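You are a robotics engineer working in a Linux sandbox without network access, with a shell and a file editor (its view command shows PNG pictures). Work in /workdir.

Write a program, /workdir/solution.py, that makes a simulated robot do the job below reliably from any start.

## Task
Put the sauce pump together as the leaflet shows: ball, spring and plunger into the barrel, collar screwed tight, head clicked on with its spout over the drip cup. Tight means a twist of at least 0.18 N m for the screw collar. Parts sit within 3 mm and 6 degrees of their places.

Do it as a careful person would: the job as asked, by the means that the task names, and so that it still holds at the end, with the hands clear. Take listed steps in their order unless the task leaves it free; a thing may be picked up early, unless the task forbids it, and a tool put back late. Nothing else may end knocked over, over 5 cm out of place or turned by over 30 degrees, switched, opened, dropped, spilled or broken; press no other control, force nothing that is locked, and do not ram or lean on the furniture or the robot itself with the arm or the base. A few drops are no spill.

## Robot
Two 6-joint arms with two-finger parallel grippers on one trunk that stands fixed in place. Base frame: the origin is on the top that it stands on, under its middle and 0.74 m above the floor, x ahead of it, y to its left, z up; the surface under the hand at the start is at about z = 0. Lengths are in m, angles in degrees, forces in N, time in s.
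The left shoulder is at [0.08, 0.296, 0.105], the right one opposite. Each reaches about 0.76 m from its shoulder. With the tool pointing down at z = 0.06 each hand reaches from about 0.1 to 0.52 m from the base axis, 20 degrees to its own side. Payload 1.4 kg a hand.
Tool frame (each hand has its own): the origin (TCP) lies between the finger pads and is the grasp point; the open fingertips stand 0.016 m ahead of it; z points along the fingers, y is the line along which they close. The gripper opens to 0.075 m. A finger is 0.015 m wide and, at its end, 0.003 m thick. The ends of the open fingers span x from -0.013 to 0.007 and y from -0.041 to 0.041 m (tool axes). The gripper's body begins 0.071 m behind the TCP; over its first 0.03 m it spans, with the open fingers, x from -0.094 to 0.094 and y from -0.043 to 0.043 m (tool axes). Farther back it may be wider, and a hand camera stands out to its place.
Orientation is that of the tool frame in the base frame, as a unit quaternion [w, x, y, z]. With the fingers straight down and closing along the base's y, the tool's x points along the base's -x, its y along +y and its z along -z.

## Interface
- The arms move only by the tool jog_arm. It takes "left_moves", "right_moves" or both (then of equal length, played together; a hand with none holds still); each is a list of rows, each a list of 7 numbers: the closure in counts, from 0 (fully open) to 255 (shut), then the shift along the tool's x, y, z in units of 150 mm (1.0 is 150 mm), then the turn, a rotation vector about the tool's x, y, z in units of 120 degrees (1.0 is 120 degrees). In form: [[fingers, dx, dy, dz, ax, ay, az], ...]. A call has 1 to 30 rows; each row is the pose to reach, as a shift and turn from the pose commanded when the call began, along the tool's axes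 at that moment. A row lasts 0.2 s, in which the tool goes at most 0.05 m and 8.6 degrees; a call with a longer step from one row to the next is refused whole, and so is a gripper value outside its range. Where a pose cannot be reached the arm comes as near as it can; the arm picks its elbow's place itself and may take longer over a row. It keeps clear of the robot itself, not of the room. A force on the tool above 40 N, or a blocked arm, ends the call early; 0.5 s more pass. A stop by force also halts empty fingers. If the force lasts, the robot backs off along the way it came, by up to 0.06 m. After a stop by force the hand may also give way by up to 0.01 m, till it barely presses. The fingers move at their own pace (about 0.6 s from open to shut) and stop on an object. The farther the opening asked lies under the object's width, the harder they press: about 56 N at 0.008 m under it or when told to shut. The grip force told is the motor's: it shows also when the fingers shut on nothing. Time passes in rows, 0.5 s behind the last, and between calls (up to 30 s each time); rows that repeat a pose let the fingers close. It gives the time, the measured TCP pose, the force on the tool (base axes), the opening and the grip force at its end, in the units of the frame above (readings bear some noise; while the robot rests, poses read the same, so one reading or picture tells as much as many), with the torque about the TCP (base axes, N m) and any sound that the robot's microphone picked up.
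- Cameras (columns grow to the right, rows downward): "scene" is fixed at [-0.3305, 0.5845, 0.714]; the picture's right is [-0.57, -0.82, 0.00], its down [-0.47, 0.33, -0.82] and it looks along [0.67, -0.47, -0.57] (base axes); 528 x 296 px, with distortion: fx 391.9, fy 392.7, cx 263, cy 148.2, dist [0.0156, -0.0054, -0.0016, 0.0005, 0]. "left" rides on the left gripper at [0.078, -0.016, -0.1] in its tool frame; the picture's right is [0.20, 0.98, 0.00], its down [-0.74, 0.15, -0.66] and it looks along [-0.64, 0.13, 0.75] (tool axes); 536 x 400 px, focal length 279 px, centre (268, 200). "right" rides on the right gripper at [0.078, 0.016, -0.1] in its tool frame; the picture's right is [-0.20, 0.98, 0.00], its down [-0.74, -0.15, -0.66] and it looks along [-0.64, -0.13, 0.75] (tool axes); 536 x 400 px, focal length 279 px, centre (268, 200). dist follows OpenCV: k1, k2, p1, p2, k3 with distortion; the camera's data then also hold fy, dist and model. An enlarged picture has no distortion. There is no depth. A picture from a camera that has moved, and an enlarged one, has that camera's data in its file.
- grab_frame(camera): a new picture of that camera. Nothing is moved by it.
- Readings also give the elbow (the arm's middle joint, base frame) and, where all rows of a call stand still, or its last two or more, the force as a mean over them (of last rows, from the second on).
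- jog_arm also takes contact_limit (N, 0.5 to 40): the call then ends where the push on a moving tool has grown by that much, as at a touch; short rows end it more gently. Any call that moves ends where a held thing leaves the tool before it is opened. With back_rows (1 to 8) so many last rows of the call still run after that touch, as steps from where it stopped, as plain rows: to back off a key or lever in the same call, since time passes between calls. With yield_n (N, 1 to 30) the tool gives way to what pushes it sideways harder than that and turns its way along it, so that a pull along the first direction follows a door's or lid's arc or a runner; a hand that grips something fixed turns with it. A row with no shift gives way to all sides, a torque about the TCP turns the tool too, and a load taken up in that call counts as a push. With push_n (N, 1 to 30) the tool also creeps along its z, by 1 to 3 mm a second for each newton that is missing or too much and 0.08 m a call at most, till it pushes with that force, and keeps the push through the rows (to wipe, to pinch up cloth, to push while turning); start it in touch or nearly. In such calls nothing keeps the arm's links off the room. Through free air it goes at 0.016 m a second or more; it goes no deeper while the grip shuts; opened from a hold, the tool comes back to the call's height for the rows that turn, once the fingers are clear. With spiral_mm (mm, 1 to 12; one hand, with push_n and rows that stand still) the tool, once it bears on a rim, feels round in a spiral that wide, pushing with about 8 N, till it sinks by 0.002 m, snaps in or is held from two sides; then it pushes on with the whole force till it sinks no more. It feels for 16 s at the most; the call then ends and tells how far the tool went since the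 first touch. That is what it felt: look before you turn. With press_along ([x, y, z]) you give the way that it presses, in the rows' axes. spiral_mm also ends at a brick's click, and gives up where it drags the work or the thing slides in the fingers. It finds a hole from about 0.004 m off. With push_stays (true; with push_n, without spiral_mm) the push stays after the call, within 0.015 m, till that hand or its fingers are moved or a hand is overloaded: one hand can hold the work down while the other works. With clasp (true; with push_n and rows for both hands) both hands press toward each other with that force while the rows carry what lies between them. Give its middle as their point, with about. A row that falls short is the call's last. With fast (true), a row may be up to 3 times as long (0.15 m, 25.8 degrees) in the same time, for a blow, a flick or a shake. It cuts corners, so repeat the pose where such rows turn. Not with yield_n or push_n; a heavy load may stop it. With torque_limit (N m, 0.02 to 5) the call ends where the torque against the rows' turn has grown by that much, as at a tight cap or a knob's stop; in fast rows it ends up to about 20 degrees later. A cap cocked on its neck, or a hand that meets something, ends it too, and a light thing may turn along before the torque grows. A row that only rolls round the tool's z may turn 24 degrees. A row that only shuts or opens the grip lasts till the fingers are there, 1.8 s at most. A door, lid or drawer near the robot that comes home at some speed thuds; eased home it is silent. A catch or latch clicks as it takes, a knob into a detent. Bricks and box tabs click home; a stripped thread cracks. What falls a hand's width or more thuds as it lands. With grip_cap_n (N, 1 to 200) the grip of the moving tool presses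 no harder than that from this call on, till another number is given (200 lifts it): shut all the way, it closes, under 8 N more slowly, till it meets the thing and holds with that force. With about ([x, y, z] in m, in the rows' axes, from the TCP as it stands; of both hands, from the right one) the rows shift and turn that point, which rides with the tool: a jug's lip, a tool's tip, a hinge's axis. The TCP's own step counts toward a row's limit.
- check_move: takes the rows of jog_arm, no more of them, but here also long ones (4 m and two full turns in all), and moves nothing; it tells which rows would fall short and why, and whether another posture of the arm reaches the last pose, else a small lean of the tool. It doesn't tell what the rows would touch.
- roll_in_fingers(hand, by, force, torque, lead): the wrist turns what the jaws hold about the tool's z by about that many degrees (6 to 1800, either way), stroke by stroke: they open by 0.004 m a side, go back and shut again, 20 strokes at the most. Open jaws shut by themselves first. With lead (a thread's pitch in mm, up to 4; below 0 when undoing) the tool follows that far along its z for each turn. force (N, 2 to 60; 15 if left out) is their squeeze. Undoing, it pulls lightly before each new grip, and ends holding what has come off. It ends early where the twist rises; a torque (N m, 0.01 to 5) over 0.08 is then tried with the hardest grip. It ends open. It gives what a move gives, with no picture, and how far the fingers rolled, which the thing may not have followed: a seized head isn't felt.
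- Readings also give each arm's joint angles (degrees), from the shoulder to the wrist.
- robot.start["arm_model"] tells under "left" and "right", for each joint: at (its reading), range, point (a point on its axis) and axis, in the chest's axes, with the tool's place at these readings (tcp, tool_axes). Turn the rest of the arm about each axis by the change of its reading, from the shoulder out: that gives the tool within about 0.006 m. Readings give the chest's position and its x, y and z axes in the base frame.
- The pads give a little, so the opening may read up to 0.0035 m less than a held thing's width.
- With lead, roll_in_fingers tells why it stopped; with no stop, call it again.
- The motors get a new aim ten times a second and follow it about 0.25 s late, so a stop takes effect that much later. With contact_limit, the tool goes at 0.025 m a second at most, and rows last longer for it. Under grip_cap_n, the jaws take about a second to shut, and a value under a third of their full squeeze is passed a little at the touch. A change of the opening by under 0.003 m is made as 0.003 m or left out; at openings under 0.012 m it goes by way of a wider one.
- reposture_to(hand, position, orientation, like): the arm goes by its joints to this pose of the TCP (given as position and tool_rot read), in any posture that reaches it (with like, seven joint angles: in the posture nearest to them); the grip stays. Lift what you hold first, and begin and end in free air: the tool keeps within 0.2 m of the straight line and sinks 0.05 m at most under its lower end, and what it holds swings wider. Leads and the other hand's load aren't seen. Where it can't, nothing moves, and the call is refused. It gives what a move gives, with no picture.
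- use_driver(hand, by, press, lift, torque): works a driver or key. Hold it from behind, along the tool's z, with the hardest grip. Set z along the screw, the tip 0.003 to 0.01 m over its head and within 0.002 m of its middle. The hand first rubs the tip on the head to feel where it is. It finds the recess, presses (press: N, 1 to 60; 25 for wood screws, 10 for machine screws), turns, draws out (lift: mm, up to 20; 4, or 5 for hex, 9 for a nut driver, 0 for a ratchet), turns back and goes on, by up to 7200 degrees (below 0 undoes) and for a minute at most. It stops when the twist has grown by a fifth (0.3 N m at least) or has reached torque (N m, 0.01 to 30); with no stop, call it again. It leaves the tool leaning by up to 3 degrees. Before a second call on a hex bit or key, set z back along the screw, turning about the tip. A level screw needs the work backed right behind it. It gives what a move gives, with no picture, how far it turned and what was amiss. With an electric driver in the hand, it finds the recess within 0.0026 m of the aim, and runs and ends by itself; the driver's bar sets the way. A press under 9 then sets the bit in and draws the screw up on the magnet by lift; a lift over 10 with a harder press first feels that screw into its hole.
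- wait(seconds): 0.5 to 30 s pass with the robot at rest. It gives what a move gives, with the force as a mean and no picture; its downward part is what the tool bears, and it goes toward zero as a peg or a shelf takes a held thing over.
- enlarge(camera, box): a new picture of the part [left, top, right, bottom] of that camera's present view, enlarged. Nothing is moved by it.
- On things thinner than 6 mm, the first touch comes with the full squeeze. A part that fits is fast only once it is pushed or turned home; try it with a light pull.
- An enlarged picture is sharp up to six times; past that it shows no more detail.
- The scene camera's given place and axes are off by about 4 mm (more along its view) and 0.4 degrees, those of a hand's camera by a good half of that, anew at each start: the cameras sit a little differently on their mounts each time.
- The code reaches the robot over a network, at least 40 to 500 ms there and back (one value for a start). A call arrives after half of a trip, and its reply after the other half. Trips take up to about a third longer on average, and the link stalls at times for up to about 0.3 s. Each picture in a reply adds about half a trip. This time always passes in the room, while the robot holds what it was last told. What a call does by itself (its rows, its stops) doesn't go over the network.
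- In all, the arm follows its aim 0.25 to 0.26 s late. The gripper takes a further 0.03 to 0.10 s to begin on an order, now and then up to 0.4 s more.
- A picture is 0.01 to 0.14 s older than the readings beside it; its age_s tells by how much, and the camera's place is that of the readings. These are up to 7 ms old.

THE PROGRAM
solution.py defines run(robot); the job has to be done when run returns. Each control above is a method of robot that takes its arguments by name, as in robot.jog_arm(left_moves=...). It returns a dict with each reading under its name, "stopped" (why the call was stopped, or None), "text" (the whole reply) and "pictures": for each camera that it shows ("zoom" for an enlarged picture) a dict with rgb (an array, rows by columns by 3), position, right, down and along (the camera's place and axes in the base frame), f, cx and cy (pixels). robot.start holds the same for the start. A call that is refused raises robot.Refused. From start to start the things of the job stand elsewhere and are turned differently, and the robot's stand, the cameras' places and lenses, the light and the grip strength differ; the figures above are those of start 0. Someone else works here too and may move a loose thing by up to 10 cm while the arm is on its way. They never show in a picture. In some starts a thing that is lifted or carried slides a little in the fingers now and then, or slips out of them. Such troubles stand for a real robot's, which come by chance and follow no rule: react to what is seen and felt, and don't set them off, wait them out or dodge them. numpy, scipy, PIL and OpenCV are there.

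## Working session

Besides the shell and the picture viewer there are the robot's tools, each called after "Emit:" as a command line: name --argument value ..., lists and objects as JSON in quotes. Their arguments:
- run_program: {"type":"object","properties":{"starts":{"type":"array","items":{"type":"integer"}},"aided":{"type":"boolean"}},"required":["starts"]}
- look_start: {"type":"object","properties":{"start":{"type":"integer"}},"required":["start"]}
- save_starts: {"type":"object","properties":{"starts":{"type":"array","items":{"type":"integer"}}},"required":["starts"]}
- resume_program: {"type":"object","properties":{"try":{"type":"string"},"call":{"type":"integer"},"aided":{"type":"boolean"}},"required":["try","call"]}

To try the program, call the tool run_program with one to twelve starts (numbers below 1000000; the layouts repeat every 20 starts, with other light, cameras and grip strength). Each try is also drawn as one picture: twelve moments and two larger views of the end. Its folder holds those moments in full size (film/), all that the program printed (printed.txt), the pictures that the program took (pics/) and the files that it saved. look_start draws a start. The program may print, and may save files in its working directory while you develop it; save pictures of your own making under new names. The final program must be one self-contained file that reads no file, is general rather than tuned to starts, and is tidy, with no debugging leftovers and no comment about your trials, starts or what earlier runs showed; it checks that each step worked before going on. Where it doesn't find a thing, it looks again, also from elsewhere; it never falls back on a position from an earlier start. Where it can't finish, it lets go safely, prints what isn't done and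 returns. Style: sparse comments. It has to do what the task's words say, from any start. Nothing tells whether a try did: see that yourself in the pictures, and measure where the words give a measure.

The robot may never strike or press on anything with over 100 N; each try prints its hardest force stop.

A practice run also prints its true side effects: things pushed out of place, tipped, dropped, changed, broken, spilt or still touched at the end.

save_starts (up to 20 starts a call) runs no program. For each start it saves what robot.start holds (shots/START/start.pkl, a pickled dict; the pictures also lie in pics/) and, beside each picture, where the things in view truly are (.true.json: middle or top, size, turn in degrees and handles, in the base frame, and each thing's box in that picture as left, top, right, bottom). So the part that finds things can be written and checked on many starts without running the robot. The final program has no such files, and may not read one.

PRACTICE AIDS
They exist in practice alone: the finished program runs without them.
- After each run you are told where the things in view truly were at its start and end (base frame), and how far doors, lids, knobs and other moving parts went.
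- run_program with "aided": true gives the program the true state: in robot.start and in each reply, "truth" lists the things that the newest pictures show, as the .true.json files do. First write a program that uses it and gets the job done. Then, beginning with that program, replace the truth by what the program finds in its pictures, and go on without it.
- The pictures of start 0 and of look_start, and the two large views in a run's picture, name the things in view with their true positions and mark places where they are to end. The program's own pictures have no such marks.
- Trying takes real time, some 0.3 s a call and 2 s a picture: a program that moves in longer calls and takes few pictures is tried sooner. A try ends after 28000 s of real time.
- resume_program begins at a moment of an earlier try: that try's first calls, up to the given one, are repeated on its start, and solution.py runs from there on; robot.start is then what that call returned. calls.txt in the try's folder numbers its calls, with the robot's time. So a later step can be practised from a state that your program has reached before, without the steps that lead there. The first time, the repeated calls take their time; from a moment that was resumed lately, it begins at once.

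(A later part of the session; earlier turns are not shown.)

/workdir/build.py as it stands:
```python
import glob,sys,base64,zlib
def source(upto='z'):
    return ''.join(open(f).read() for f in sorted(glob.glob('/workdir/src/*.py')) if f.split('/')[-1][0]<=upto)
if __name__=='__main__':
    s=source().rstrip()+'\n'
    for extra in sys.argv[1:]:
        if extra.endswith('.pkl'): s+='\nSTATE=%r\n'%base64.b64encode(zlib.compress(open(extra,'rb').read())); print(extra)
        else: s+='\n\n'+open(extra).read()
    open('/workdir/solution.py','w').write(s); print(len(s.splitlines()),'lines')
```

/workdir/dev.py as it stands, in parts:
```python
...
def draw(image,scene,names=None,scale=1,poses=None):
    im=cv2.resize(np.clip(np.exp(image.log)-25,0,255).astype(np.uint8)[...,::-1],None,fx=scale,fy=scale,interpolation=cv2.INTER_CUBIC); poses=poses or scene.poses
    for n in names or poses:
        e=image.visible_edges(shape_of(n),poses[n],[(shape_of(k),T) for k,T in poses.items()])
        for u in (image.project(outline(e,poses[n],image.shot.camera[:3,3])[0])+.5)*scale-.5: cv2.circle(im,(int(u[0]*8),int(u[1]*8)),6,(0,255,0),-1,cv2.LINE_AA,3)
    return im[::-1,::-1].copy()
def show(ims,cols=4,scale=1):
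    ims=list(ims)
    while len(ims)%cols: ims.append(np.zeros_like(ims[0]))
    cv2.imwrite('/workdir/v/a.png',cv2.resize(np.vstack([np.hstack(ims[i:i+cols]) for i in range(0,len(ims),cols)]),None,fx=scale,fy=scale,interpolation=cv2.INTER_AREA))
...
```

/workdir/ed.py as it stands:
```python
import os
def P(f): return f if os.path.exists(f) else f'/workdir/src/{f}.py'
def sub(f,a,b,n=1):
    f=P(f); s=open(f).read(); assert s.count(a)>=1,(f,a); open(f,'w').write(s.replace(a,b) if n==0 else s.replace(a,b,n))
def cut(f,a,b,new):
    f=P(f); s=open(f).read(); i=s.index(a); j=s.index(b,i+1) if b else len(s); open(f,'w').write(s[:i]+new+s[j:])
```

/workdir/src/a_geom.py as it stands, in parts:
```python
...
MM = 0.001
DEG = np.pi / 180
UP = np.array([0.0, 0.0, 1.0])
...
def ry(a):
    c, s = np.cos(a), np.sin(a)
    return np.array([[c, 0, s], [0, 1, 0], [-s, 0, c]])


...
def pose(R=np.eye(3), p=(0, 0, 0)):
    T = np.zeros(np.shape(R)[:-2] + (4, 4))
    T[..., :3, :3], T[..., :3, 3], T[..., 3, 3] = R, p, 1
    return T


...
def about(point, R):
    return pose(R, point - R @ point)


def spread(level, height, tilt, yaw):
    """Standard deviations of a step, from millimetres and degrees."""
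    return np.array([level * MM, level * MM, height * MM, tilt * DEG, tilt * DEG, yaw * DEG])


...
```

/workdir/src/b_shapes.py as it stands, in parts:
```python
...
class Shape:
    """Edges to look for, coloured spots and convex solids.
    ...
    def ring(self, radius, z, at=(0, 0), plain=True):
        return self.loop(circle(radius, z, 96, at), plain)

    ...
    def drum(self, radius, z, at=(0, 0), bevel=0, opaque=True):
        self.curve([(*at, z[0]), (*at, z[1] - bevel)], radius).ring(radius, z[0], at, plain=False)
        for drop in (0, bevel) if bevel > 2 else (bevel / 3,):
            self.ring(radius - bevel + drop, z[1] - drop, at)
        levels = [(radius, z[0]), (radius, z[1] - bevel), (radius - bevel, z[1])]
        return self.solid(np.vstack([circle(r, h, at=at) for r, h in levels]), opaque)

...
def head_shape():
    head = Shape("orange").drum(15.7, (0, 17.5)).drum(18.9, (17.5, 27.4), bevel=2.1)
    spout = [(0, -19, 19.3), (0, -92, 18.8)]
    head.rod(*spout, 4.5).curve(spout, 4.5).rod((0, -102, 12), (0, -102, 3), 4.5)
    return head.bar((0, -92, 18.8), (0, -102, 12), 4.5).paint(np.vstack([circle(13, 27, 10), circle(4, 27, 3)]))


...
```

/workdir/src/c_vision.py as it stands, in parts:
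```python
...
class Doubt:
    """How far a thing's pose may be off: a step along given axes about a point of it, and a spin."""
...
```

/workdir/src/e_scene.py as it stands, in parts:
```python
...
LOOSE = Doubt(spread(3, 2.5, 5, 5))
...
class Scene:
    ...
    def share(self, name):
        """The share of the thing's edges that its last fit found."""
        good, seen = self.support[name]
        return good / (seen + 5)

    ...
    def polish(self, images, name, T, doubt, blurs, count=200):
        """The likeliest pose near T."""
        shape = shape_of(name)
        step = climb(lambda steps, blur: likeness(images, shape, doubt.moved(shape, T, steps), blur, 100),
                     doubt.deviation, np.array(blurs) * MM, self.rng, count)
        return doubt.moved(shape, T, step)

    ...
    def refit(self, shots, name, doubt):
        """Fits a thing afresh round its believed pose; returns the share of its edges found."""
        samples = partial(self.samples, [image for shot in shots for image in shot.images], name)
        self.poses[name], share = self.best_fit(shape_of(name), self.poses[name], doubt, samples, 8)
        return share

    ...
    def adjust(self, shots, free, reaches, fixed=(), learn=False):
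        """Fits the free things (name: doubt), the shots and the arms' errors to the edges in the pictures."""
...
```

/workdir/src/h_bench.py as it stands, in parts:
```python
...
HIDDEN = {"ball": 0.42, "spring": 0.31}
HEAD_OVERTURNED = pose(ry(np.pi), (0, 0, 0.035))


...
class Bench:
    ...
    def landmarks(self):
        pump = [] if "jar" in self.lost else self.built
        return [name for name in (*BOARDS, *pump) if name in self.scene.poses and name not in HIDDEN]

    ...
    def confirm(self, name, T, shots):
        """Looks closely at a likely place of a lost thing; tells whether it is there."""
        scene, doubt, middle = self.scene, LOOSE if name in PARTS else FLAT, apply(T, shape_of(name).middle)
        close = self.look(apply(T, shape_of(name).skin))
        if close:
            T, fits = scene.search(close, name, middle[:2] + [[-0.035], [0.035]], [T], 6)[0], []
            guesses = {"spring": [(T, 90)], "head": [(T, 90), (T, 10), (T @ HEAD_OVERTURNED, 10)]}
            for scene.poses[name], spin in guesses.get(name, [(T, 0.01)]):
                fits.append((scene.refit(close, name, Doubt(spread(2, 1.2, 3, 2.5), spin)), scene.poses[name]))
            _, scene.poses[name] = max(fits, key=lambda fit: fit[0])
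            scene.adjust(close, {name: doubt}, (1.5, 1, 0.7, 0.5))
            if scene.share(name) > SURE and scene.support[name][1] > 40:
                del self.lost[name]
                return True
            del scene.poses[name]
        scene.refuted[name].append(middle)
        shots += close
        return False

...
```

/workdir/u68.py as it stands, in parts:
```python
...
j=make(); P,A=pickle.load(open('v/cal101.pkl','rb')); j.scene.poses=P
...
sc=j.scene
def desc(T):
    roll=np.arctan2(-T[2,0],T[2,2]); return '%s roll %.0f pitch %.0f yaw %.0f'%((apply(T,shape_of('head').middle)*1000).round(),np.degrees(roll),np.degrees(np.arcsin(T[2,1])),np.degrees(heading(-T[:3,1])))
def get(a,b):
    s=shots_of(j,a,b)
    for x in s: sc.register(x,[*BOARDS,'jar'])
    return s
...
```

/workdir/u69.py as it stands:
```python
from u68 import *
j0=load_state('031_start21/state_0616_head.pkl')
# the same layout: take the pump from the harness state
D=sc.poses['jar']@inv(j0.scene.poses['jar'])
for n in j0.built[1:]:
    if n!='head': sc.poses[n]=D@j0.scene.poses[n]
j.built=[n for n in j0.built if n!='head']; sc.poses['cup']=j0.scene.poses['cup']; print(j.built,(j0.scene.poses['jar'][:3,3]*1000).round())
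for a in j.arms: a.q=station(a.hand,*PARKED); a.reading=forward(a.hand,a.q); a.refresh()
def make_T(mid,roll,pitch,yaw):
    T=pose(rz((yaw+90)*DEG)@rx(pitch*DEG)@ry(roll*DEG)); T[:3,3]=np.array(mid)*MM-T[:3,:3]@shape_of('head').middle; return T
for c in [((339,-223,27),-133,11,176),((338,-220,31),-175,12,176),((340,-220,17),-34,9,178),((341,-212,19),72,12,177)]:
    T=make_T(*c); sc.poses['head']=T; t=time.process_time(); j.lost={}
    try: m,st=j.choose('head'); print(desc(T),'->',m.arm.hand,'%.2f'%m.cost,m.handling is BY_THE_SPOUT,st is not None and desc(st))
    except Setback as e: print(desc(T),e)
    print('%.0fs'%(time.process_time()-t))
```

```bash
cd /workdir && sed -n 1,105p src/b_shapes.py; cat > u70.py <<'E'
from u69 import make_T
E
sed -i 's/^for c in \[((339/for c in [] if __name__!="__main__" else [((339/' u69.py; cat > u70.py <<'E'
from u69 import *
ims=[]
for a,b in ((710,714),(723,727)):
    close=get(a,b); sc.poses.pop('head',0); sc.adjust(close,{},(2,1.5,1),j.landmarks())
    sc.poses['head']=make_T((339,-223,27),-135,10,176); sh=sc.refit(close,'head',Doubt(spread(2,1.2,3,2.5),3)); sc.adjust(close,{'head':LOOSE},(1.5,1,.7,.5)); print(sh,sc.share('head'),desc(sc.poses['head']))
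    ims+=[draw(s.images[1],sc,['head','right board']) for s in close]
show(ims,2,1.2)
E
python3 u70.py
```

```text
# ---------------------------------------------------------------- shapes

class Solid:
    """A convex body."""

    def __init__(self, corners, opaque):
        hull = ConvexHull(corners)
        self.corners, self.faces, self.opaque = corners[hull.vertices], corners[hull.simplices], opaque
        self.planes = np.unique(hull.equations.round(6), axis=0)
        self.middle = (corners.min(0) + corners.max(0)) / 2
        self.radius = norm(corners - self.middle, axis=1).max()

    def distance(self, points):
        return (points @ self.planes[:, :3].T + self.planes[:, 3]).max(1)

    def hides(self, eye, rays, margin):
        slope = rays @ self.planes[:, :3].T + 1e-12
        t = (margin - self.planes[:, :3] @ eye - self.planes[:, 3]) / slope
        return np.where(slope < 0, t, 0).max(1, initial=0) < np.where(slope > 0, t, 1).min(1, initial=1)

    def surface(self, spacing):
        points = [self.corners]
        for face in self.faces:
            n = int(norm(face - np.roll(face, 1, 0), axis=1).max() / spacing * 2) + 1
            points.append(np.array([(i, j, n - i - j) for i in range(n + 1) for j in range(n + 1 - i)]) @ face / n)
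        points = np.vstack(points)
        _, first = np.unique((points / spacing).round(), axis=0, return_index=True)
        return points[first]


def circle(radius, z, count=24, at=(0, 0)):
    a = np.arange(count) * 2 * np.pi / count
    return np.c_[at[0] + radius * np.cos(a), at[1] + radius * np.sin(a), np.full(count, z)]


class Shape:
    """Edges to look for, coloured spots and convex solids.

    An edge sample holds a point, a direction, a radius (for the outline of something round)
    and whether it can be expected to show from any side.
    """
    SPACING = 1.0

    def __init__(self, colour=None):
        self.edges, self.solids, self.colour = np.zeros((0, 8)), [], colour
        self.spots = np.zeros((0, 3))

    def curve(self, points, radius=0, plain=True):
        points = np.array(points, float)
        run = np.r_[0, np.cumsum(norm(np.diff(points, axis=0), axis=1))]
        at = np.linspace(0, run[-1], int(run[-1] / self.SPACING) + 2)
        points = np.stack([np.interp(at, run, c) for c in points.T], 1) * MM
        for r in {radius, -radius}:
            tail = np.tile([r * MM, plain], (len(at) - 1, 1))
            samples = np.c_[(points[1:] + points[:-1]) / 2, unit(np.diff(points, axis=0)), tail]
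            self.edges = np.vstack([self.edges, samples])
        return self

    def loop(self, points, plain=True):
        return self.curve([*points, points[0]], 0, plain)

    def ring(self, radius, z, at=(0, 0), plain=True):
        return self.loop(circle(radius, z, 96, at), plain)

    def rectangle(self, x, y, z, plain=True):
        return self.loop([(x[0], y[0], z), (x[1], y[0], z), (x[1], y[1], z), (x[0], y[1], z)], plain)

    def solid(self, corners, opaque=True):
        self.solids.append(Solid(np.array(corners, float) * MM, opaque))
        return self

    def block(self, x, y, z, opaque=True):
        return self.solid(list(itertools.product(x, y, z)), opaque)

    def bar(self, a, b, radius, opaque=True, sides=24):
        rim = circle(radius, 0, sides) @ swing(UP, unit(np.subtract(b, a) + 1e-6)).T
        return self.solid(np.vstack([rim + a, rim + b]), opaque)

    def box(self, x, y, z):
        for corner in itertools.product(x, y):
            self.curve([(*corner, z[0]), (*corner, z[1])], plain=False)
        return self.rectangle(x, y, z[1]).rectangle(x, y, z[0], plain=False).block(x, y, z)

    def rod(self, a, b, radius, opaque=True):
        return self.curve([a, b], radius).bar(a, b, radius, opaque)

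    def drum(self, radius, z, at=(0, 0), bevel=0, opaque=True):
        self.curve([(*at, z[0]), (*at, z[1] - bevel)], radius).ring(radius, z[0], at, plain=False)
        for drop in (0, bevel) if bevel > 2 else (bevel / 3,):
            self.ring(radius - bevel + drop, z[1] - drop, at)
        levels = [(radius, z[0]), (radius, z[1] - bevel), (radius - bevel, z[1])]
        return self.solid(np.vstack([circle(r, h, at=at) for r, h in levels]), opaque)

    def paint(self, points):
        self.spots = np.vstack([self.spots, np.array(points) * MM])
        return self

    def finish(self, spacing=4):
        self.edges = self.edges[np.argsort(np.arange(len(self.edges)) * 0.618034 % 1)]
        self.plain = self.edges[self.edges[:, 7] > 0].astype(np.float32)
        self.corners = np.vstack([s.corners for s in self.solids])
        self.skin = np.vstack([s.surface(spacing * MM) for s in self.solids])
        self.middle = (self.corners.min(0) + self.corners.max(0)) / 2
        self.radius = norm(self.corners - self.middle, axis=1).max()
        return self
['jar', 'lid', 'barrel', 'ball', 'spring', 'plunger', 'collar', 'ring'] [318. -64.   1.]
0.7211446113103074 0.728340136001078 [ 340. -220.   25.] roll -135 pitch 9 yaw 178
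0.7109789694905533 0.7239605277869947 [ 339. -221.   26.] roll -135 pitch 8 yaw 178
```

View /workdir/v/a.png

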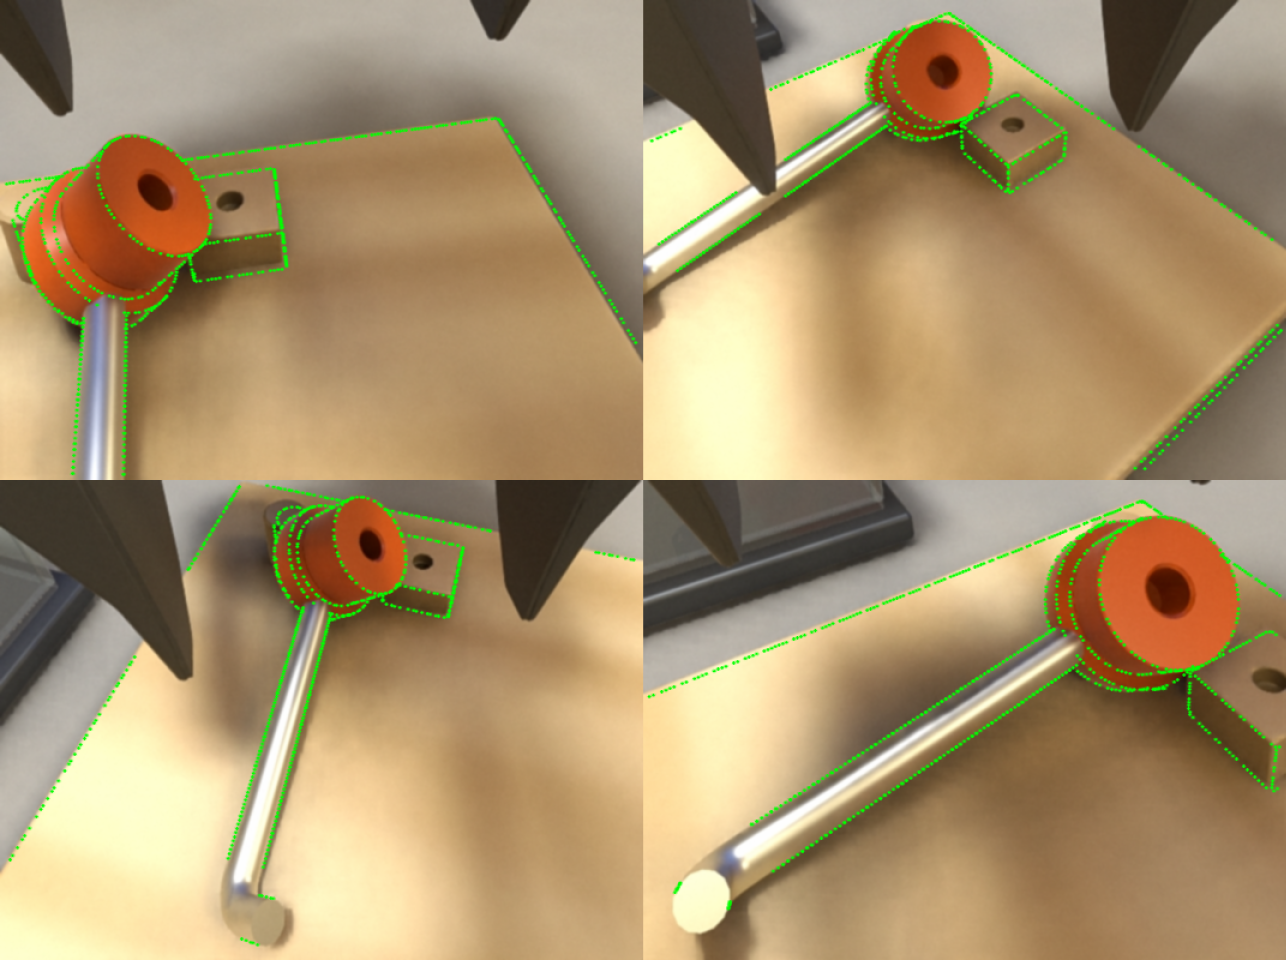

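```bash
cd /workdir && python3 - <<'E'
from ed import *
sub('b_shapes','''Shape("orange").drum(15.7, (0, 17.5)).drum(18.9, (17.5, 27.4), bevel=2.1)''','''Shape("orange").drum(15.7, (0, 17.5)).drum(18.9, (17.5, 27.4), bevel=2.1).ring(5.2, 0, plain=False)''')
E
cat > u70.py <<'E'
from u69 import *
starts=[((341,-212,19),72,12,177),((338,-227,32),-144,15,171),((339,-221,31),-177,12,176)]
for a,b in ((710,714),(723,727),(658,662)):
    close=get(a,b); sc.poses.pop('head',0); sc.adjust(close,{},(2,1.5,1),j.landmarks()); images=[i for s in close for i in s.images]
    for c in starts:
        T=make_T(*c); t=time.process_time(); out=[]
        for mode in 'ABC':
            fits=[]
            for roll in range(0,360,30 if mode!='C' else 45):
                G=T@about(np.array([0,0,.017]),ry(roll*DEG))
                if mode!='A':
                    G=sc.polish(images,'head',G,Doubt(np.r_[np.array([4,2,4])*MM,np.array([5,12,5])*DEG],axes=G[:3,:3],pivot=(0,0,.017)),(3,2,2,1.5,1.5,1))
                sc.poses['head']=G; fits.append((sc.refit(close,'head',Doubt(spread(2,1.2,3,2.5),10 if mode=='A' else 3)),sc.poses['head']))
            _,sc.poses['head']=max(fits,key=lambda f:f[0]); sc.refit(close,'head',Doubt(spread(2,1.2,3,2.5),3)); sc.adjust(close,{'head':LOOSE},(1.5,1,.7,.5))
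            print(a,c[1],mode,'%.2f'%sc.share('head'),desc(sc.poses['head']),'%.0fs'%(time.process_time()-t)); t=time.process_time()
E
python3 u70.py
```

```text
['jar', 'lid', 'barrel', 'ball', 'spring', 'plunger', 'collar', 'ring'] [318. -64.   1.]
710 72 A 0.73 [ 340. -220.   25.] roll -135 pitch 8 yaw 178 9s
710 72 B 0.74 [ 340. -220.   25.] roll -135 pitch 8 yaw 178 9s
710 72 C 0.74 [ 340. -220.   25.] roll -135 pitch 8 yaw 178 6s
710 -144 A 0.74 [ 340. -220.   25.] roll -135 pitch 8 yaw 178 9s
710 -144 B 0.74 [ 340. -220.   25.] roll -135 pitch 8 yaw 178 9s
710 -144 C 0.73 [ 340. -220.   25.] roll -135 pitch 8 yaw 178 6s
710 -177 A 0.74 [ 340. -220.   25.] roll -135 pitch 8 yaw 178 9s
710 -177 B 0.74 [ 340. -220.   25.] roll -135 pitch 8 yaw 178 9s
710 -177 C 0.74 [ 340. -220.   25.] roll -135 pitch 8 yaw 178 6s
723 72 A 0.73 [ 339. -221.   26.] roll -135 pitch 8 yaw 178 8s
723 72 B 0.73 [ 339. -221.   26.] roll -135 pitch 8 yaw 178 9s
723 72 C 0.73 [ 339. -220.   26.] roll -135 pitch 8 yaw 178 7s
723 -144 A 0.73 [ 339. -220.   26.] roll -135 pitch 8 yaw 178 10s
723 -144 B 0.73 [ 339. -220.   26.] roll -135 pitch 8 yaw 178 9s
723 -144 C 0.73 [ 339. -220.   26.] roll -135 pitch 8 yaw 178 6s
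723 -177 A 0.72 [ 339. -220.   26.] roll -135 pitch 8 yaw 178 9s
723 -177 B 0.62 [ 340. -217.   22.] roll 32 pitch 11 yaw 176 9s
723 -177 C 0.63 [ 340. -217.   22.] roll 32 pitch 11 yaw 176 6s
658 72 A 0.70 [ 339. -221.   26.] roll -135 pitch 8 yaw 178 9s
658 72 B 0.70 [ 339. -221.   27.] roll -134 pitch 8 yaw 178 9s
658 72 C 0.70 [ 339. -221.   27.] roll -135 pitch 8 yaw 178 6s
658 -144 A 0.70 [ 339. -221.   27.] roll -135 pitch 8 yaw 178 8s
658 -144 B 0.70 [ 339. -221.   27.] roll -135 pitch 8 yaw 178 8s
658 -144 C 0.70 [ 339. -221.   27.] roll -135 pitch 8 yaw 178 5s
658 -177 A 0.70 [ 339. -221.   27.] roll -135 pitch 8 yaw 178 7s
658 -177 B 0.70 [ 339. -221.   27.] roll -135 pitch 8 yaw 178 7s
658 -177 C 0.70 [ 339. -221.   27.] roll -135 pitch 8 yaw 178 6s
```

```bash
cd /workdir && python3 - <<'E'
from ed import *
sub('h_bench','''HEAD_OVERTURNED = pose(ry(np.pi), (0, 0, 0.035))
''','''# A head that has fallen against something may be rolled about its spout by any angle.
HEAD_ROLLS = [about(0.017 * UP, ry(a * DEG)) for a in range(0, 360, 30)]
''')
sub('h_bench','''            guesses = {"spring": [(T, 90)], "head": [(T, 90), (T, 10), (T @ HEAD_OVERTURNED, 10)]}
''','''            guesses = {"spring": [(T, 90)], "head": [(T, 90)] + [(T @ roll, 10) for roll in HEAD_ROLLS]}
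''')
E
cat > u70.py <<'E'
from u69 import *
starts=[((341,-212,19),72,12,177),((337,-224,21),-70,11,176),((340,-224,40),-171,1,179)]
for a,b in ((710,714),(723,727),(658,662),(651,655)):
    close=get(a,b); sc.poses.pop('head',0); sc.adjust(close,{},(2,1.5,1),j.landmarks()); j.look=lambda *a,**k:close
    for c in starts:
        sc.poses.pop('head',0); j.lost={'head':np.eye(4)}; t=time.process_time(); ok=j.confirm('head',make_T(*c),[])
        print(a,c[1],ok,'%.2f'%sc.share('head'),ok and desc(sc.poses['head']),'%.0fs'%(time.process_time()-t))
E
python3 u70.py
```

```text
['jar', 'lid', 'barrel', 'ball', 'spring', 'plunger', 'collar', 'ring'] [318. -64.   1.]
710 72 True 0.73 [ 340. -220.   25.] roll -135 pitch 8 yaw 178 8s
710 -70 True 0.73 [ 340. -220.   25.] roll -135 pitch 8 yaw 178 7s
710 -171 True 0.73 [ 340. -220.   25.] roll -135 pitch 8 yaw 178 7s
723 72 True 0.63 [ 339. -222.   27.] roll -135 pitch 6 yaw -180 8s
723 -70 True 0.62 [ 340. -217.   21.] roll 33 pitch 11 yaw 176 8s
723 -171 True 0.72 [ 339. -220.   26.] roll -135 pitch 8 yaw 178 7s
658 72 True 0.70 [ 339. -221.   26.] roll -135 pitch 8 yaw 178 9s
658 -70 True 0.70 [ 339. -221.   27.] roll -134 pitch 8 yaw 178 9s
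658 -171 True 0.70 [ 339. -221.   27.] roll -134 pitch 8 yaw 178 9s
651 72 True 0.68 [ 340. -221.   26.] roll -135 pitch 8 yaw 178 9s
651 -70 True 0.68 [ 340. -221.   26.] roll -134 pitch 8 yaw 178 9s
651 -171 True 0.68 [ 340. -221.   26.] roll -134 pitch 8 yaw 178 9s
```

```bash
cd /workdir && python3 build.py && python3 -c "import solution" && python3 u61.py && mkdir -p bak/r033 && cp -r src solution.py bak/r033/
```

```text
2218 lines
once []
attr never read set()
confirm {'shots'}
long []
blank runs 0
```

Emit:
run_program --starts '[108,109,110,111,112,113,114,115]'

```text
start 108: the program ran to its end; ended at 1233 s after 714 calls; force stops 0; side effects: none; picture: runs/033_start108/film.png
truly, at the start (base frame, m): sauce pump jar middle [0.319, -0.059, 0.054], turned -93.0 degrees; square pump lid middle [0.196, 0.108, 0.025], turned 146.0 degrees; pump barrel middle [0.401, 0.29, 0.017], turned 10.0 degrees; valve ball middle [0.395, -0.24, 0.027], turned -90.0 degrees; pump spring middle [0.415, -0.187, 0.039], turned 134.0 degrees; pump plunger middle [0.375, 0.182, 0.078], turned -90.0 degrees; portion ring middle [0.426, -0.318, 0.015], turned 1.0 degrees; drip cup middle [0.243, -0.2, 0.024], turned -90.0 degrees; screw collar middle [0.32, -0.198, 0.027], turned -90.0 degrees; spout head middle [0.293, -0.311, 0.016], turned 142.0 degrees; right pump board middle [0.315, -0.24, 0.016], turned -90.0 degrees; left pump board middle [0.315, 0.14, 0.02], turned -90.0 degrees; sauce pump leaflet middle [0.582, 0.183, 0.133], turned -83.0 degrees; napkin middle [0.399, -0.629, 0.021], its own corners [[0.52, -0.615, 0.001], [0.462, -0.696, 0.001], [0.266, -0.647, 0.001], [0.421, -0.535, 0.015]], 26% lying open
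truly, at the end (base frame, m): sauce pump jar middle [0.318, -0.059, 0.054], turned -93.0 degrees; square pump lid middle [0.357, -0.061, 0.117], turned 86.0 degrees; pump barrel middle [0.357, -0.061, 0.088], turned -51.0 degrees; valve ball middle [0.357, -0.061, 0.042], turned -65.0 degrees; pump spring middle [0.357, -0.06, 0.07], turned 153.0 degrees; pump plunger middle [0.357, -0.061, 0.157], turned -109.0 degrees; portion ring middle [0.356, -0.06, 0.161], turned 40.0 degrees; drip cup middle [0.255, -0.056, 0.021], turned -83.0 degrees; screw collar middle [0.357, -0.061, 0.137], turned -76.0 degrees; spout head middle [0.312, -0.058, 0.212], turned -94.0 degrees; right pump board middle [0.315, -0.24, 0.016], turned -90.0 degrees; left pump board middle [0.315, 0.14, 0.02], turned -90.0 degrees; sauce pump leaflet middle [0.582, 0.183, 0.133], turned -83.0 degrees; napkin middle [0.399, -0.629, 0.021], its own corners [[0.52, -0.615, 0.001], [0.462, -0.696, 0.001], [0.266, -0.647, 0.001], [0.421, -0.535, 0.015]], 26% lying open
Setback: the fingers do not get round the cup
The pump is together.

start 109: the program ran to its end; ended at 1184 s after 682 calls; force stops 0; side effects: none; picture: runs/033_start109/film.png
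truly, at the start (base frame, m): sauce pump jar middle [0.269, 0.049, 0.054], turned -91.0 degrees; square pump lid middle [0.189, 0.212, 0.026], turned -162.0 degrees; pump barrel middle [0.365, 0.21, 0.069], turned -161.0 degrees; valve ball middle [0.345, -0.14, 0.027], turned -90.0 degrees; pump spring middle [0.346, -0.189, 0.039], turned -13.0 degrees; pump plunger middle [0.324, 0.273, 0.078], turned -92.0 degrees; portion ring middle [0.386, -0.126, 0.012], turned 159.0 degrees; drip cup middle [0.175, -0.09, 0.024], turned 76.0 degrees; screw collar middle [0.27, -0.098, 0.027], turned -90.0 degrees; spout head middle [0.266, -0.21, 0.016], turned 148.0 degrees; sauce pump leaflet middle [0.545, 0.353, 0.133], turned -90.0 degrees; left pump board middle [0.263, 0.233, 0.02], turned -92.0 degrees; right pump board middle [0.265, -0.14, 0.016], turned -90.0 degrees; napkin middle [0.349, -0.529, 0.021], its own corners [[0.47, -0.515, 0.001], [0.412, -0.596, 0.001], [0.216, -0.547, 0.001], [0.371, -0.435, 0.015]], 26% lying open
truly, at the end (base frame, m): sauce pump jar middle [0.269, 0.049, 0.054], turned -91.0 degrees; square pump lid middle [0.307, 0.048, 0.117], turned 178.0 degrees; pump barrel middle [0.307, 0.049, 0.088], turned 169.0 degrees; valve ball middle [0.307, 0.049, 0.042], turned -47.0 degrees; pump spring middle [0.306, 0.049, 0.07], turned 28.0 degrees; pump plunger middle [0.306, 0.049, 0.157], turned -138.0 degrees; portion ring middle [0.307, 0.049, 0.161], turned -140.0 degrees; drip cup middle [0.206, 0.05, 0.021], turned 99.0 degrees; screw collar middle [0.307, 0.048, 0.137], turned -86.0 degrees; spout head middle [0.26, 0.05, 0.211], turned -91.0 degrees; left pump board middle [0.263, 0.233, 0.02], turned -92.0 degrees; right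 pump board middle [0.265, -0.14, 0.016], turned -90.0 degrees; napkin middle [0.349, -0.529, 0.021], its own corners [[0.47, -0.515, 0.001], [0.412, -0.596, 0.001], [0.216, -0.547, 0.001], [0.371, -0.435, 0.015]], 26% lying open; sauce pump leaflet middle [0.545, 0.353, 0.133], turned -90.0 degrees
The pump is together.

start 110: the program ran to its end; ended at 1551 s after 800 calls; force stops 0; side effects: none; picture: runs/033_start110/film.png
truly, at the start (base frame, m): sauce pump jar middle [0.289, 0.132, 0.054], turned -90.0 degrees; square pump lid middle [0.189, 0.379, 0.026], turned -170.0 degrees; pump barrel middle [0.36, 0.226, 0.061], turned -86.0 degrees; valve ball middle [0.343, -0.039, 0.027], turned -89.0 degrees; pump spring middle [0.366, 0.011, 0.039], turned -93.0 degrees; pump plunger middle [0.325, 0.382, 0.078], turned -90.0 degrees; portion ring middle [0.142, -0.086, 0.012], turned 112.0 degrees; drip cup middle [0.14, -0.014, 0.022], turned 32.0 degrees; screw collar middle [0.285, 0.004, 0.027], turned -175.0 degrees; spout head middle [0.239, -0.086, 0.022], turned -89.0 degrees; left pump board middle [0.265, 0.34, 0.02], turned -90.0 degrees; napkin middle [0.349, -0.429, 0.021], its own corners [[0.47, -0.415, 0.001], [0.412, -0.496, 0.001], [0.216, -0.447, 0.001], [0.371, -0.335, 0.015]], 26% lying open; sauce pump leaflet middle [0.53, 0.41, 0.133], turned -94.0 degrees; right pump board middle [0.263, -0.041, 0.016], turned -89.0 degrees
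truly, at the end (base frame, m): sauce pump jar middle [0.289, 0.132, 0.054], turned -90.0 degrees; square pump lid middle [0.327, 0.132, 0.117], turned 90.0 degrees; pump barrel middle [0.327, 0.132, 0.088], turned -34.0 degrees; valve ball middle [0.327, 0.132, 0.042], turned -88.0 degrees; pump spring middle [0.327, 0.133, 0.07], turned -119.0 degrees; pump plunger middle [0.327, 0.132, 0.157], turned -137.0 degrees; portion ring middle [0.327, 0.132, 0.161], turned 12.0 degrees; drip cup middle [0.226, 0.132, 0.021], turned -58.0 degrees; screw collar middle [0.327, 0.132, 0.137], turned 144.0 degrees; spout head middle [0.283, 0.133, 0.212], turned -91.0 degrees; left pump board middle [0.265, 0.34, 0.02], turned -90.0 degrees; napkin middle [0.349, -0.429, 0.021], its own corners [[0.47, -0.415, 0.001], [0.412, -0.496, 0.001], [0.216, -0.447, 0.001], [0.371, -0.335, 0.015]], 26% lying open; sauce pump leaflet middle [0.53, 0.41, 0.133], turned -94.0 degrees; right pump board middle [0.263, -0.041, 0.016], turned -89.0 degrees
Setback: the left arm fell short: stopped in row 12 (left hand): the held thing left the tool; the commanded pose is now the measured one
Setback: the left arm fell short: stopped in row 11 (left hand): the held thing left the tool; the commanded pose is now the measured one
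The pump is together.

start 111: the program ran to its end; ended at 1124 s after 730 calls; force stops 0; side effects: none; picture: runs/033_start111/film.png
truly, at the start (base frame, m): sauce pump jar middle [0.317, 0.022, 0.054], turned -92.0 degrees; square pump lid middle [0.229, 0.184, 0.026], turned -84.0 degrees; pump barrel middle [0.417, 0.162, 0.069], turned -108.0 degrees; valve ball middle [0.408, -0.203, 0.027], turned -92.0 degrees; pump spring middle [0.37, -0.161, 0.039], turned 164.0 degrees; pump plunger middle [0.375, 0.232, 0.078], turned -90.0 degrees; portion ring middle [0.43, -0.273, 0.015], turned 14.0 degrees; screw collar middle [0.342, -0.283, 0.027], turned 46.0 degrees; spout head middle [0.228, -0.263, 0.013], turned 50.0 degrees; left pump board middle [0.315, 0.19, 0.02], turned -90.0 degrees; right pump board middle [0.328, -0.199, 0.016], turned -92.0 degrees; sauce pump leaflet middle [0.579, 0.254, 0.133], turned -85.0 degrees; napkin middle [0.399, -0.579, 0.021], its own corners [[0.52, -0.565, 0.001], [0.462, -0.646, 0.001], [0.266, -0.597, 0.001], [0.421, -0.485, 0.015]], 26% lying open
truly, at the end (base frame, m): sauce pump jar middle [0.317, 0.022, 0.054], turned -92.0 degrees; square pump lid middle [0.355, 0.021, 0.117], turned -93.0 degrees; pump barrel middle [0.355, 0.02, 0.088], turned -139.0 degrees; valve ball middle [0.355, 0.02, 0.042], turned -93.0 degrees; pump spring middle [0.355, 0.021, 0.07], turned -171.0 degrees; portion ring middle [0.355, 0.021, 0.161], turned 49.0 degrees; drip cup middle [0.253, 0.025, 0.021], turned 24.0 degrees; screw collar middle [0.355, 0.021, 0.137], turned 80.0 degrees; spout head middle [0.309, 0.025, 0.211], turned -93.0 degrees; left pump board middle [0.315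, 0.19, 0.02], turned -90.0 degrees; right pump board middle [0.328, -0.199, 0.016], turned -92.0 degrees; napkin middle [0.399, -0.579, 0.021], its own corners [[0.52, -0.565, 0.001], [0.462, -0.646, 0.001], [0.266, -0.597, 0.001], [0.421, -0.485, 0.015]], 26% lying open; sauce pump leaflet middle [0.579, 0.254, 0.133], turned -85.0 degrees
The pump is together.

start 112: the program ran to its end; ended at 1063 s after 695 calls; force stops 0; side effects: none; picture: runs/033_start112/film.png
truly, at the start (base frame, m): sauce pump jar middle [0.255, 0.0, 0.054], turned -90.0 degrees; square pump lid middle [0.191, 0.157, 0.026], turned 150.0 degrees; pump barrel middle [0.325, 0.148, 0.071], turned -90.0 degrees; valve ball middle [0.345, -0.19, 0.027], turned -90.0 degrees; pump spring middle [0.393, -0.101, 0.03], turned -52.0 degrees; pump plunger middle [0.325, 0.232, 0.078], turned -90.0 degrees; portion ring middle [0.376, -0.267, 0.015], turned 65.0 degrees; drip cup middle [0.156, -0.129, 0.024], turned -155.0 degrees; screw collar middle [0.312, -0.132, 0.027], turned 30.0 degrees; spout head middle [0.226, -0.26, 0.016], turned -155.0 degrees; sauce pump leaflet middle [0.533, 0.299, 0.133], turned -92.0 degrees; left pump board middle [0.265, 0.19, 0.02], turned -90.0 degrees; right pump board middle [0.265, -0.19, 0.016], turned -90.0 degrees; napkin middle [0.349, -0.579, 0.021], its own corners [[0.47, -0.565, 0.001], [0.412, -0.646, 0.001], [0.216, -0.597, 0.001], [0.371, -0.485, 0.015]], 26% lying open
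truly, at the end (base frame, m): sauce pump jar middle [0.255, 0.0, 0.054], turned -90.0 degrees; square pump lid middle [0.293, 0.0, 0.117], turned 180.0 degrees; pump barrel middle [0.294, 0.001, 0.088], turned -105.0 degrees; valve ball middle [0.294, 0.001, 0.042], turned -62.0 degrees; pump spring middle [0.294, 0.0, 0.07], turned -32.0 degrees; pump plunger middle [0.294, 0.0, 0.157], turned -120.0 degrees; portion ring middle [0.293, 0.0, 0.161], turned 115.0 degrees; drip cup middle [0.191, -0.001, 0.021], turned -124.0 degrees; screw collar middle [0.293, 0.0, 0.137], turned 33.0 degrees; spout head middle [0.249, 0.001, 0.212], turned -91.0 degrees; left pump board middle [0.265, 0.19, 0.02], turned -90.0 degrees; right pump board middle [0.265, -0.19, 0.016], turned -90.0 degrees; sauce pump leaflet middle [0.533, 0.299, 0.133], turned -92.0 degrees; napkin middle [0.349, -0.579, 0.021], its own corners [[0.47, -0.565, 0.001], [0.412, -0.646, 0.001], [0.216, -0.597, 0.001], [0.371, -0.485, 0.015]], 26% lying open
The pump is together.

start 113: the program ran to its end; ended at 1162 s after 674 calls; force stops 0; side effects: none; picture: runs/033_start113/film.png
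truly, at the start (base frame, m): sauce pump jar middle [0.308, 0.053, 0.054], turned -89.0 degrees; square pump lid middle [0.225, 0.214, 0.026], turned 46.0 degrees; pump barrel middle [0.377, 0.202, 0.071], turned -89.0 degrees; valve ball middle [0.395, -0.14, 0.027], turned -90.0 degrees; pump spring middle [0.295, -0.132, 0.039], turned -116.0 degrees; pump plunger middle [0.375, 0.286, 0.078], turned -89.0 degrees; portion ring middle [0.437, -0.137, 0.012], turned -93.0 degrees; drip cup middle [0.243, -0.1, 0.024], turned -90.0 degrees; screw collar middle [0.406, -0.234, 0.025], turned 48.0 degrees; spout head middle [0.29, -0.185, 0.022], turned -90.0 degrees; left pump board middle [0.316, 0.242, 0.02], turned -89.0 degrees; sauce pump leaflet middle [0.581, 0.319, 0.133], turned -94.0 degrees; right pump board middle [0.315, -0.14, 0.016], turned -90.0 degrees; napkin middle [0.399, -0.529, 0.021], its own corners [[0.52, -0.515, 0.001], [0.462, -0.596, 0.001], [0.266, -0.547, 0.001], [0.421, -0.435, 0.015]], 26% lying open
truly, at the end (base frame, m): sauce pump jar middle [0.308, 0.053, 0.054], turned -89.0 degrees; square pump lid middle [0.346, 0.053, 0.117], turned 0.0 degrees; pump barrel middle [0.346, 0.054, 0.088], turned -122.0 degrees; valve ball middle [0.346, 0.054, 0.042], turned -114.0 degrees; pump spring middle [0.346, 0.054, 0.07], turned -99.0 degrees; portion ring middle [0.346, 0.054, 0.161], turned -78.0 degrees; drip cup middle [0.244, 0.051, 0.021], turned -78.0 degrees; screw collar middle [0.346, 0.053, 0.137], turned 103.0 degrees; spout head middle [0.301, 0.053, 0.212], turned -90.0 degrees; left pump board middle [0.316, 0.242, 0.02], turned -89.0 degrees; right pump board middle [0.315, -0.14, 0.016], turned -90.0 degrees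; napkin middle [0.399, -0.529, 0.021], its own corners [[0.52, -0.515, 0.001], [0.462, -0.596, 0.001], [0.266, -0.547, 0.001], [0.421, -0.435, 0.015]], 26% lying open; sauce pump leaflet middle [0.581, 0.319, 0.133], turned -94.0 degrees
Setback: the ring is not where it was
The pump is together.

start 114: the program ran to its end; ended at 1221 s after 742 calls; force stops 0; side effects: none; picture: runs/033_start114/film.png
truly, at the start (base frame, m): sauce pump jar middle [0.28, 0.048, 0.054], turned 100.0 degrees; square pump lid middle [0.247, 0.28, 0.026], turned -36.0 degrees; pump barrel middle [0.408, 0.31, 0.069], turned 99.0 degrees; valve ball middle [0.395, -0.14, 0.027], turned -90.0 degrees; pump spring middle [0.469, -0.124, 0.011], turned 94.0 degrees; pump plunger middle [0.366, 0.294, 0.078], turned -84.0 degrees; portion ring middle [0.373, -0.083, 0.015], turned -108.0 degrees; drip cup middle [0.222, -0.102, 0.024], turned 93.0 degrees; screw collar middle [0.308, -0.111, 0.027], turned -68.0 degrees; spout head middle [0.29, -0.185, 0.022], turned -90.0 degrees; left pump board middle [0.311, 0.245, 0.02], turned -84.0 degrees; sauce pump leaflet middle [0.551, 0.302, 0.133], turned -90.0 degrees; right pump board middle [0.315, -0.14, 0.016], turned -90.0 degrees; napkin middle [0.399, -0.529, 0.021], its own corners [[0.52, -0.515, 0.001], [0.462, -0.596, 0.001], [0.266, -0.547, 0.001], [0.421, -0.435, 0.015]], 26% lying open
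truly, at the end (base frame, m): sauce pump jar middle [0.28, 0.048, 0.054], turned 100.0 degrees; square pump lid middle [0.242, 0.042, 0.117], turned -80.0 degrees; pump barrel middle [0.242, 0.043, 0.088], turned 32.0 degrees; valve ball middle [0.242, 0.043, 0.042], turned -68.0 degrees; pump spring middle [0.242, 0.042, 0.07], turned 54.0 degrees; pump plunger middle [0.242, 0.042, 0.157], turned -139.0 degrees; portion ring middle [0.242, 0.042, 0.161], turned -68.0 degrees; drip cup middle [0.343, 0.059, 0.021], turned -25.0 degrees; screw collar middle [0.242, 0.042, 0.137], turned -56.0 degrees; spout head middle [0.286, 0.051, 0.212], turned 102.0 degrees; left pump board middle [0.311, 0.245, 0.02], turned -84.0 degrees; right pump board middle [0.316, -0.137, 0.016], turned -89.0 degrees; napkin middle [0.399, -0.529, 0.021], its own corners [[0.52, -0.515, 0.001], [0.462, -0.596, 0.001], [0.266, -0.547, 0.001], [0.421, -0.435, 0.015]], 26% lying open; sauce pump leaflet middle [0.551, 0.302, 0.133], turned -90.0 degrees
Setback: the left arm fell short: stopped in row 4 (left hand): the held thing left the tool; the commanded pose is now the measured one
The pump is together.

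start 115: the program ran to its end; ended at 1962 s after 956 calls; force stops 0; side effects: none; picture: runs/033_start115/film.png
truly, at the start (base frame, m): sauce pump jar middle [0.253, 0.103, 0.054], turned 93.0 degrees; square pump lid middle [0.236, 0.311, 0.026], turned 28.0 degrees; pump barrel middle [0.292, 0.428, 0.017], turned -166.0 degrees; pump spring middle [0.413, -0.054, 0.039], turned -13.0 degrees; pump plunger middle [0.375, 0.323, 0.078], turned -92.0 degrees; portion ring middle [0.198, -0.003, 0.011], turned 60.0 degrees; drip cup middle [0.218, -0.07, 0.024], turned -10.0 degrees; screw collar middle [0.322, -0.036, 0.027], turned 83.0 degrees; spout head middle [0.29, -0.135, 0.022], turned -90.0 degrees; left pump board middle [0.314, 0.282, 0.02], turned -92.0 degrees; sauce pump leaflet middle [0.568, 0.396, 0.133], turned -85.0 degrees; napkin middle [0.399, -0.479, 0.021], its own corners [[0.52, -0.465, 0.001], [0.462, -0.546, 0.001], [0.266, -0.497, 0.001], [0.421, -0.385, 0.015]], 26% lying open; right pump board middle [0.315, -0.09, 0.016], turned -90.0 degrees
truly, at the end (base frame, m): sauce pump jar middle [0.253, 0.103, 0.054], turned 93.0 degrees; square pump lid middle [0.215, 0.101, 0.117], turned 3.0 degrees; pump barrel middle [0.215, 0.102, 0.088], turned 9.0 degrees; valve ball middle [0.215, 0.102, 0.042], turned -69.0 degrees; pump spring middle [0.215, 0.103, 0.07], turned -20.0 degrees; drip cup middle [0.318, 0.107, 0.021], turned 104.0 degrees; screw collar middle [0.215, 0.101, 0.137], turned 90.0 degrees; spout head middle [0.259, 0.103, 0.213], turned 91.0 degrees; left pump board middle [0.314, 0.282, 0.02], turned -92.0 degrees; napkin middle [0.399, -0.479, 0.021], its own corners [[0.52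, -0.465, 0.001], [0.462, -0.546, 0.001], [0.266, -0.497, 0.001], [0.421, -0.384, 0.015]], 26% lying open; right pump board middle [0.315, -0.09, 0.016], turned -90.0 degrees; sauce pump leaflet middle [0.568, 0.396, 0.133], turned -85.0 degrees
Setback: the right arm fell short: stopped in row 8 (right hand): the held thing left the tool; the commanded pose is now the measured one
Setback: the cup is nowhere to be seen
The pump is together.
```

View /workdir/runs/033_start115/film.png

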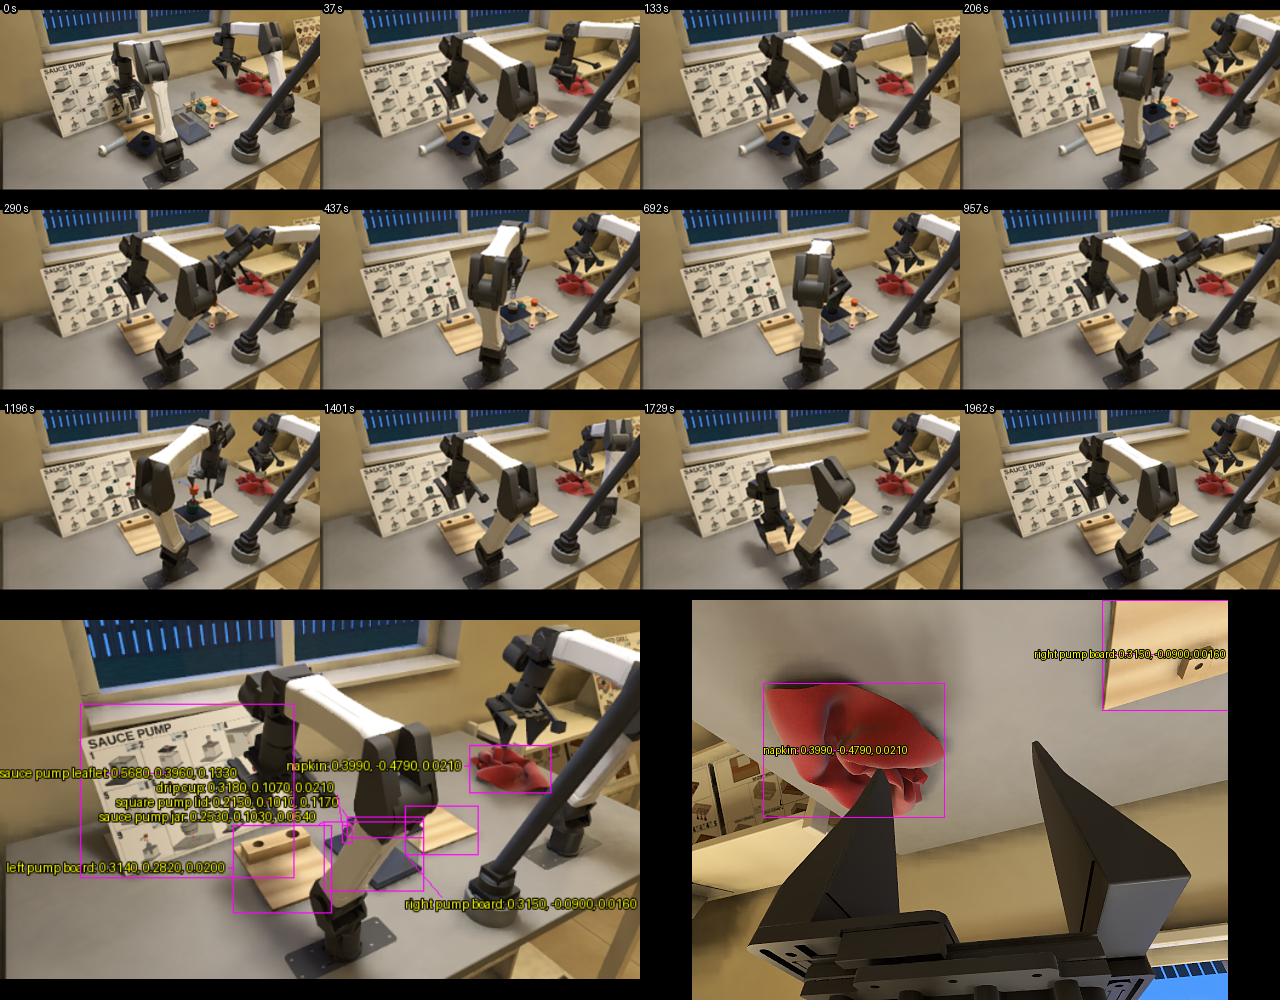

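```bash
cd /workdir; ls runs/033_start115/film | tr '\n' ' '; ls runs/033_start115/pics | grep png | sort -n | tail -24 | tr '\n' ' '; cat pm.py
```

```text
00_0s.png 01_37s.png 02_133s.png 03_206s.png 04_290s.png 05_437s.png 06_692s.png 07_957s.png 08_1196s.png 09_1401s.png 10_1729s.png 11_1962s.png 950_right.png 951_zoom.png 955_right.png 956_zoom.png 969_right.png 970_zoom.png 971_left.png 972_zoom.png 978_right.png 979_zoom.png 980_left.png 981_zoom.png 994_left.png 995_zoom.png 996_right.png 997_zoom.png 1002_left.png 1003_zoom.png 1007_right.png 1008_zoom.png 1011_left.png 1012_zoom.png 1013_left.png 1014_zoom.png import cv2,glob,sys,os,numpy as np
run=sys.argv[1]; fs={int(os.path.basename(f).split('_')[0]):f for f in glob.glob(f'runs/{run}/pics/*.png')}; ims=[]
for a in sys.argv[2:]:
    i=min(fs,key=lambda k:abs(k-int(a))); im=cv2.resize(cv2.imread(fs[i]),(400,300))[::-1,::-1].copy(); cv2.putText(im,fs[i].split('/')[-1],(5,20),0,.6,(0,255,255),2); ims.append(im)
while len(ims)%4: ims.append(ims[0]*0)
cv2.imwrite('v/a.png',np.vstack([np.hstack(ims[i:i+4]) for i in range(0,len(ims),4)]))
```

```bash
cd /workdir && cat > fin.py <<'E'
import cv2,glob,sys,os,numpy as np
ims=[]
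for run in sorted(glob.glob(f'runs/{sys.argv[1]}')):
    fs=sorted((f for f in glob.glob(run+'/pics/*.png') if 'zoom' not in f),key=lambda f:int(os.path.basename(f).split('_')[0]))
    for f in fs[-4:-2]:
        im=cv2.resize(cv2.imread(f),(400,300),interpolation=cv2.INTER_AREA)[::-1,::-1].copy(); cv2.putText(im,run[-3:]+' '+f.split('/')[-1][:-4],(5,20),0,.6,(0,255,255),2); ims.append(im)
while len(ims)%4: ims.append(ims[0]*0)
cv2.imwrite('v/a.png',np.vstack([np.hstack(ims[i:i+4]) for i in range(0,len(ims),4)]))
E
python3 fin.py '033_*'
```

```text
(no output)
```

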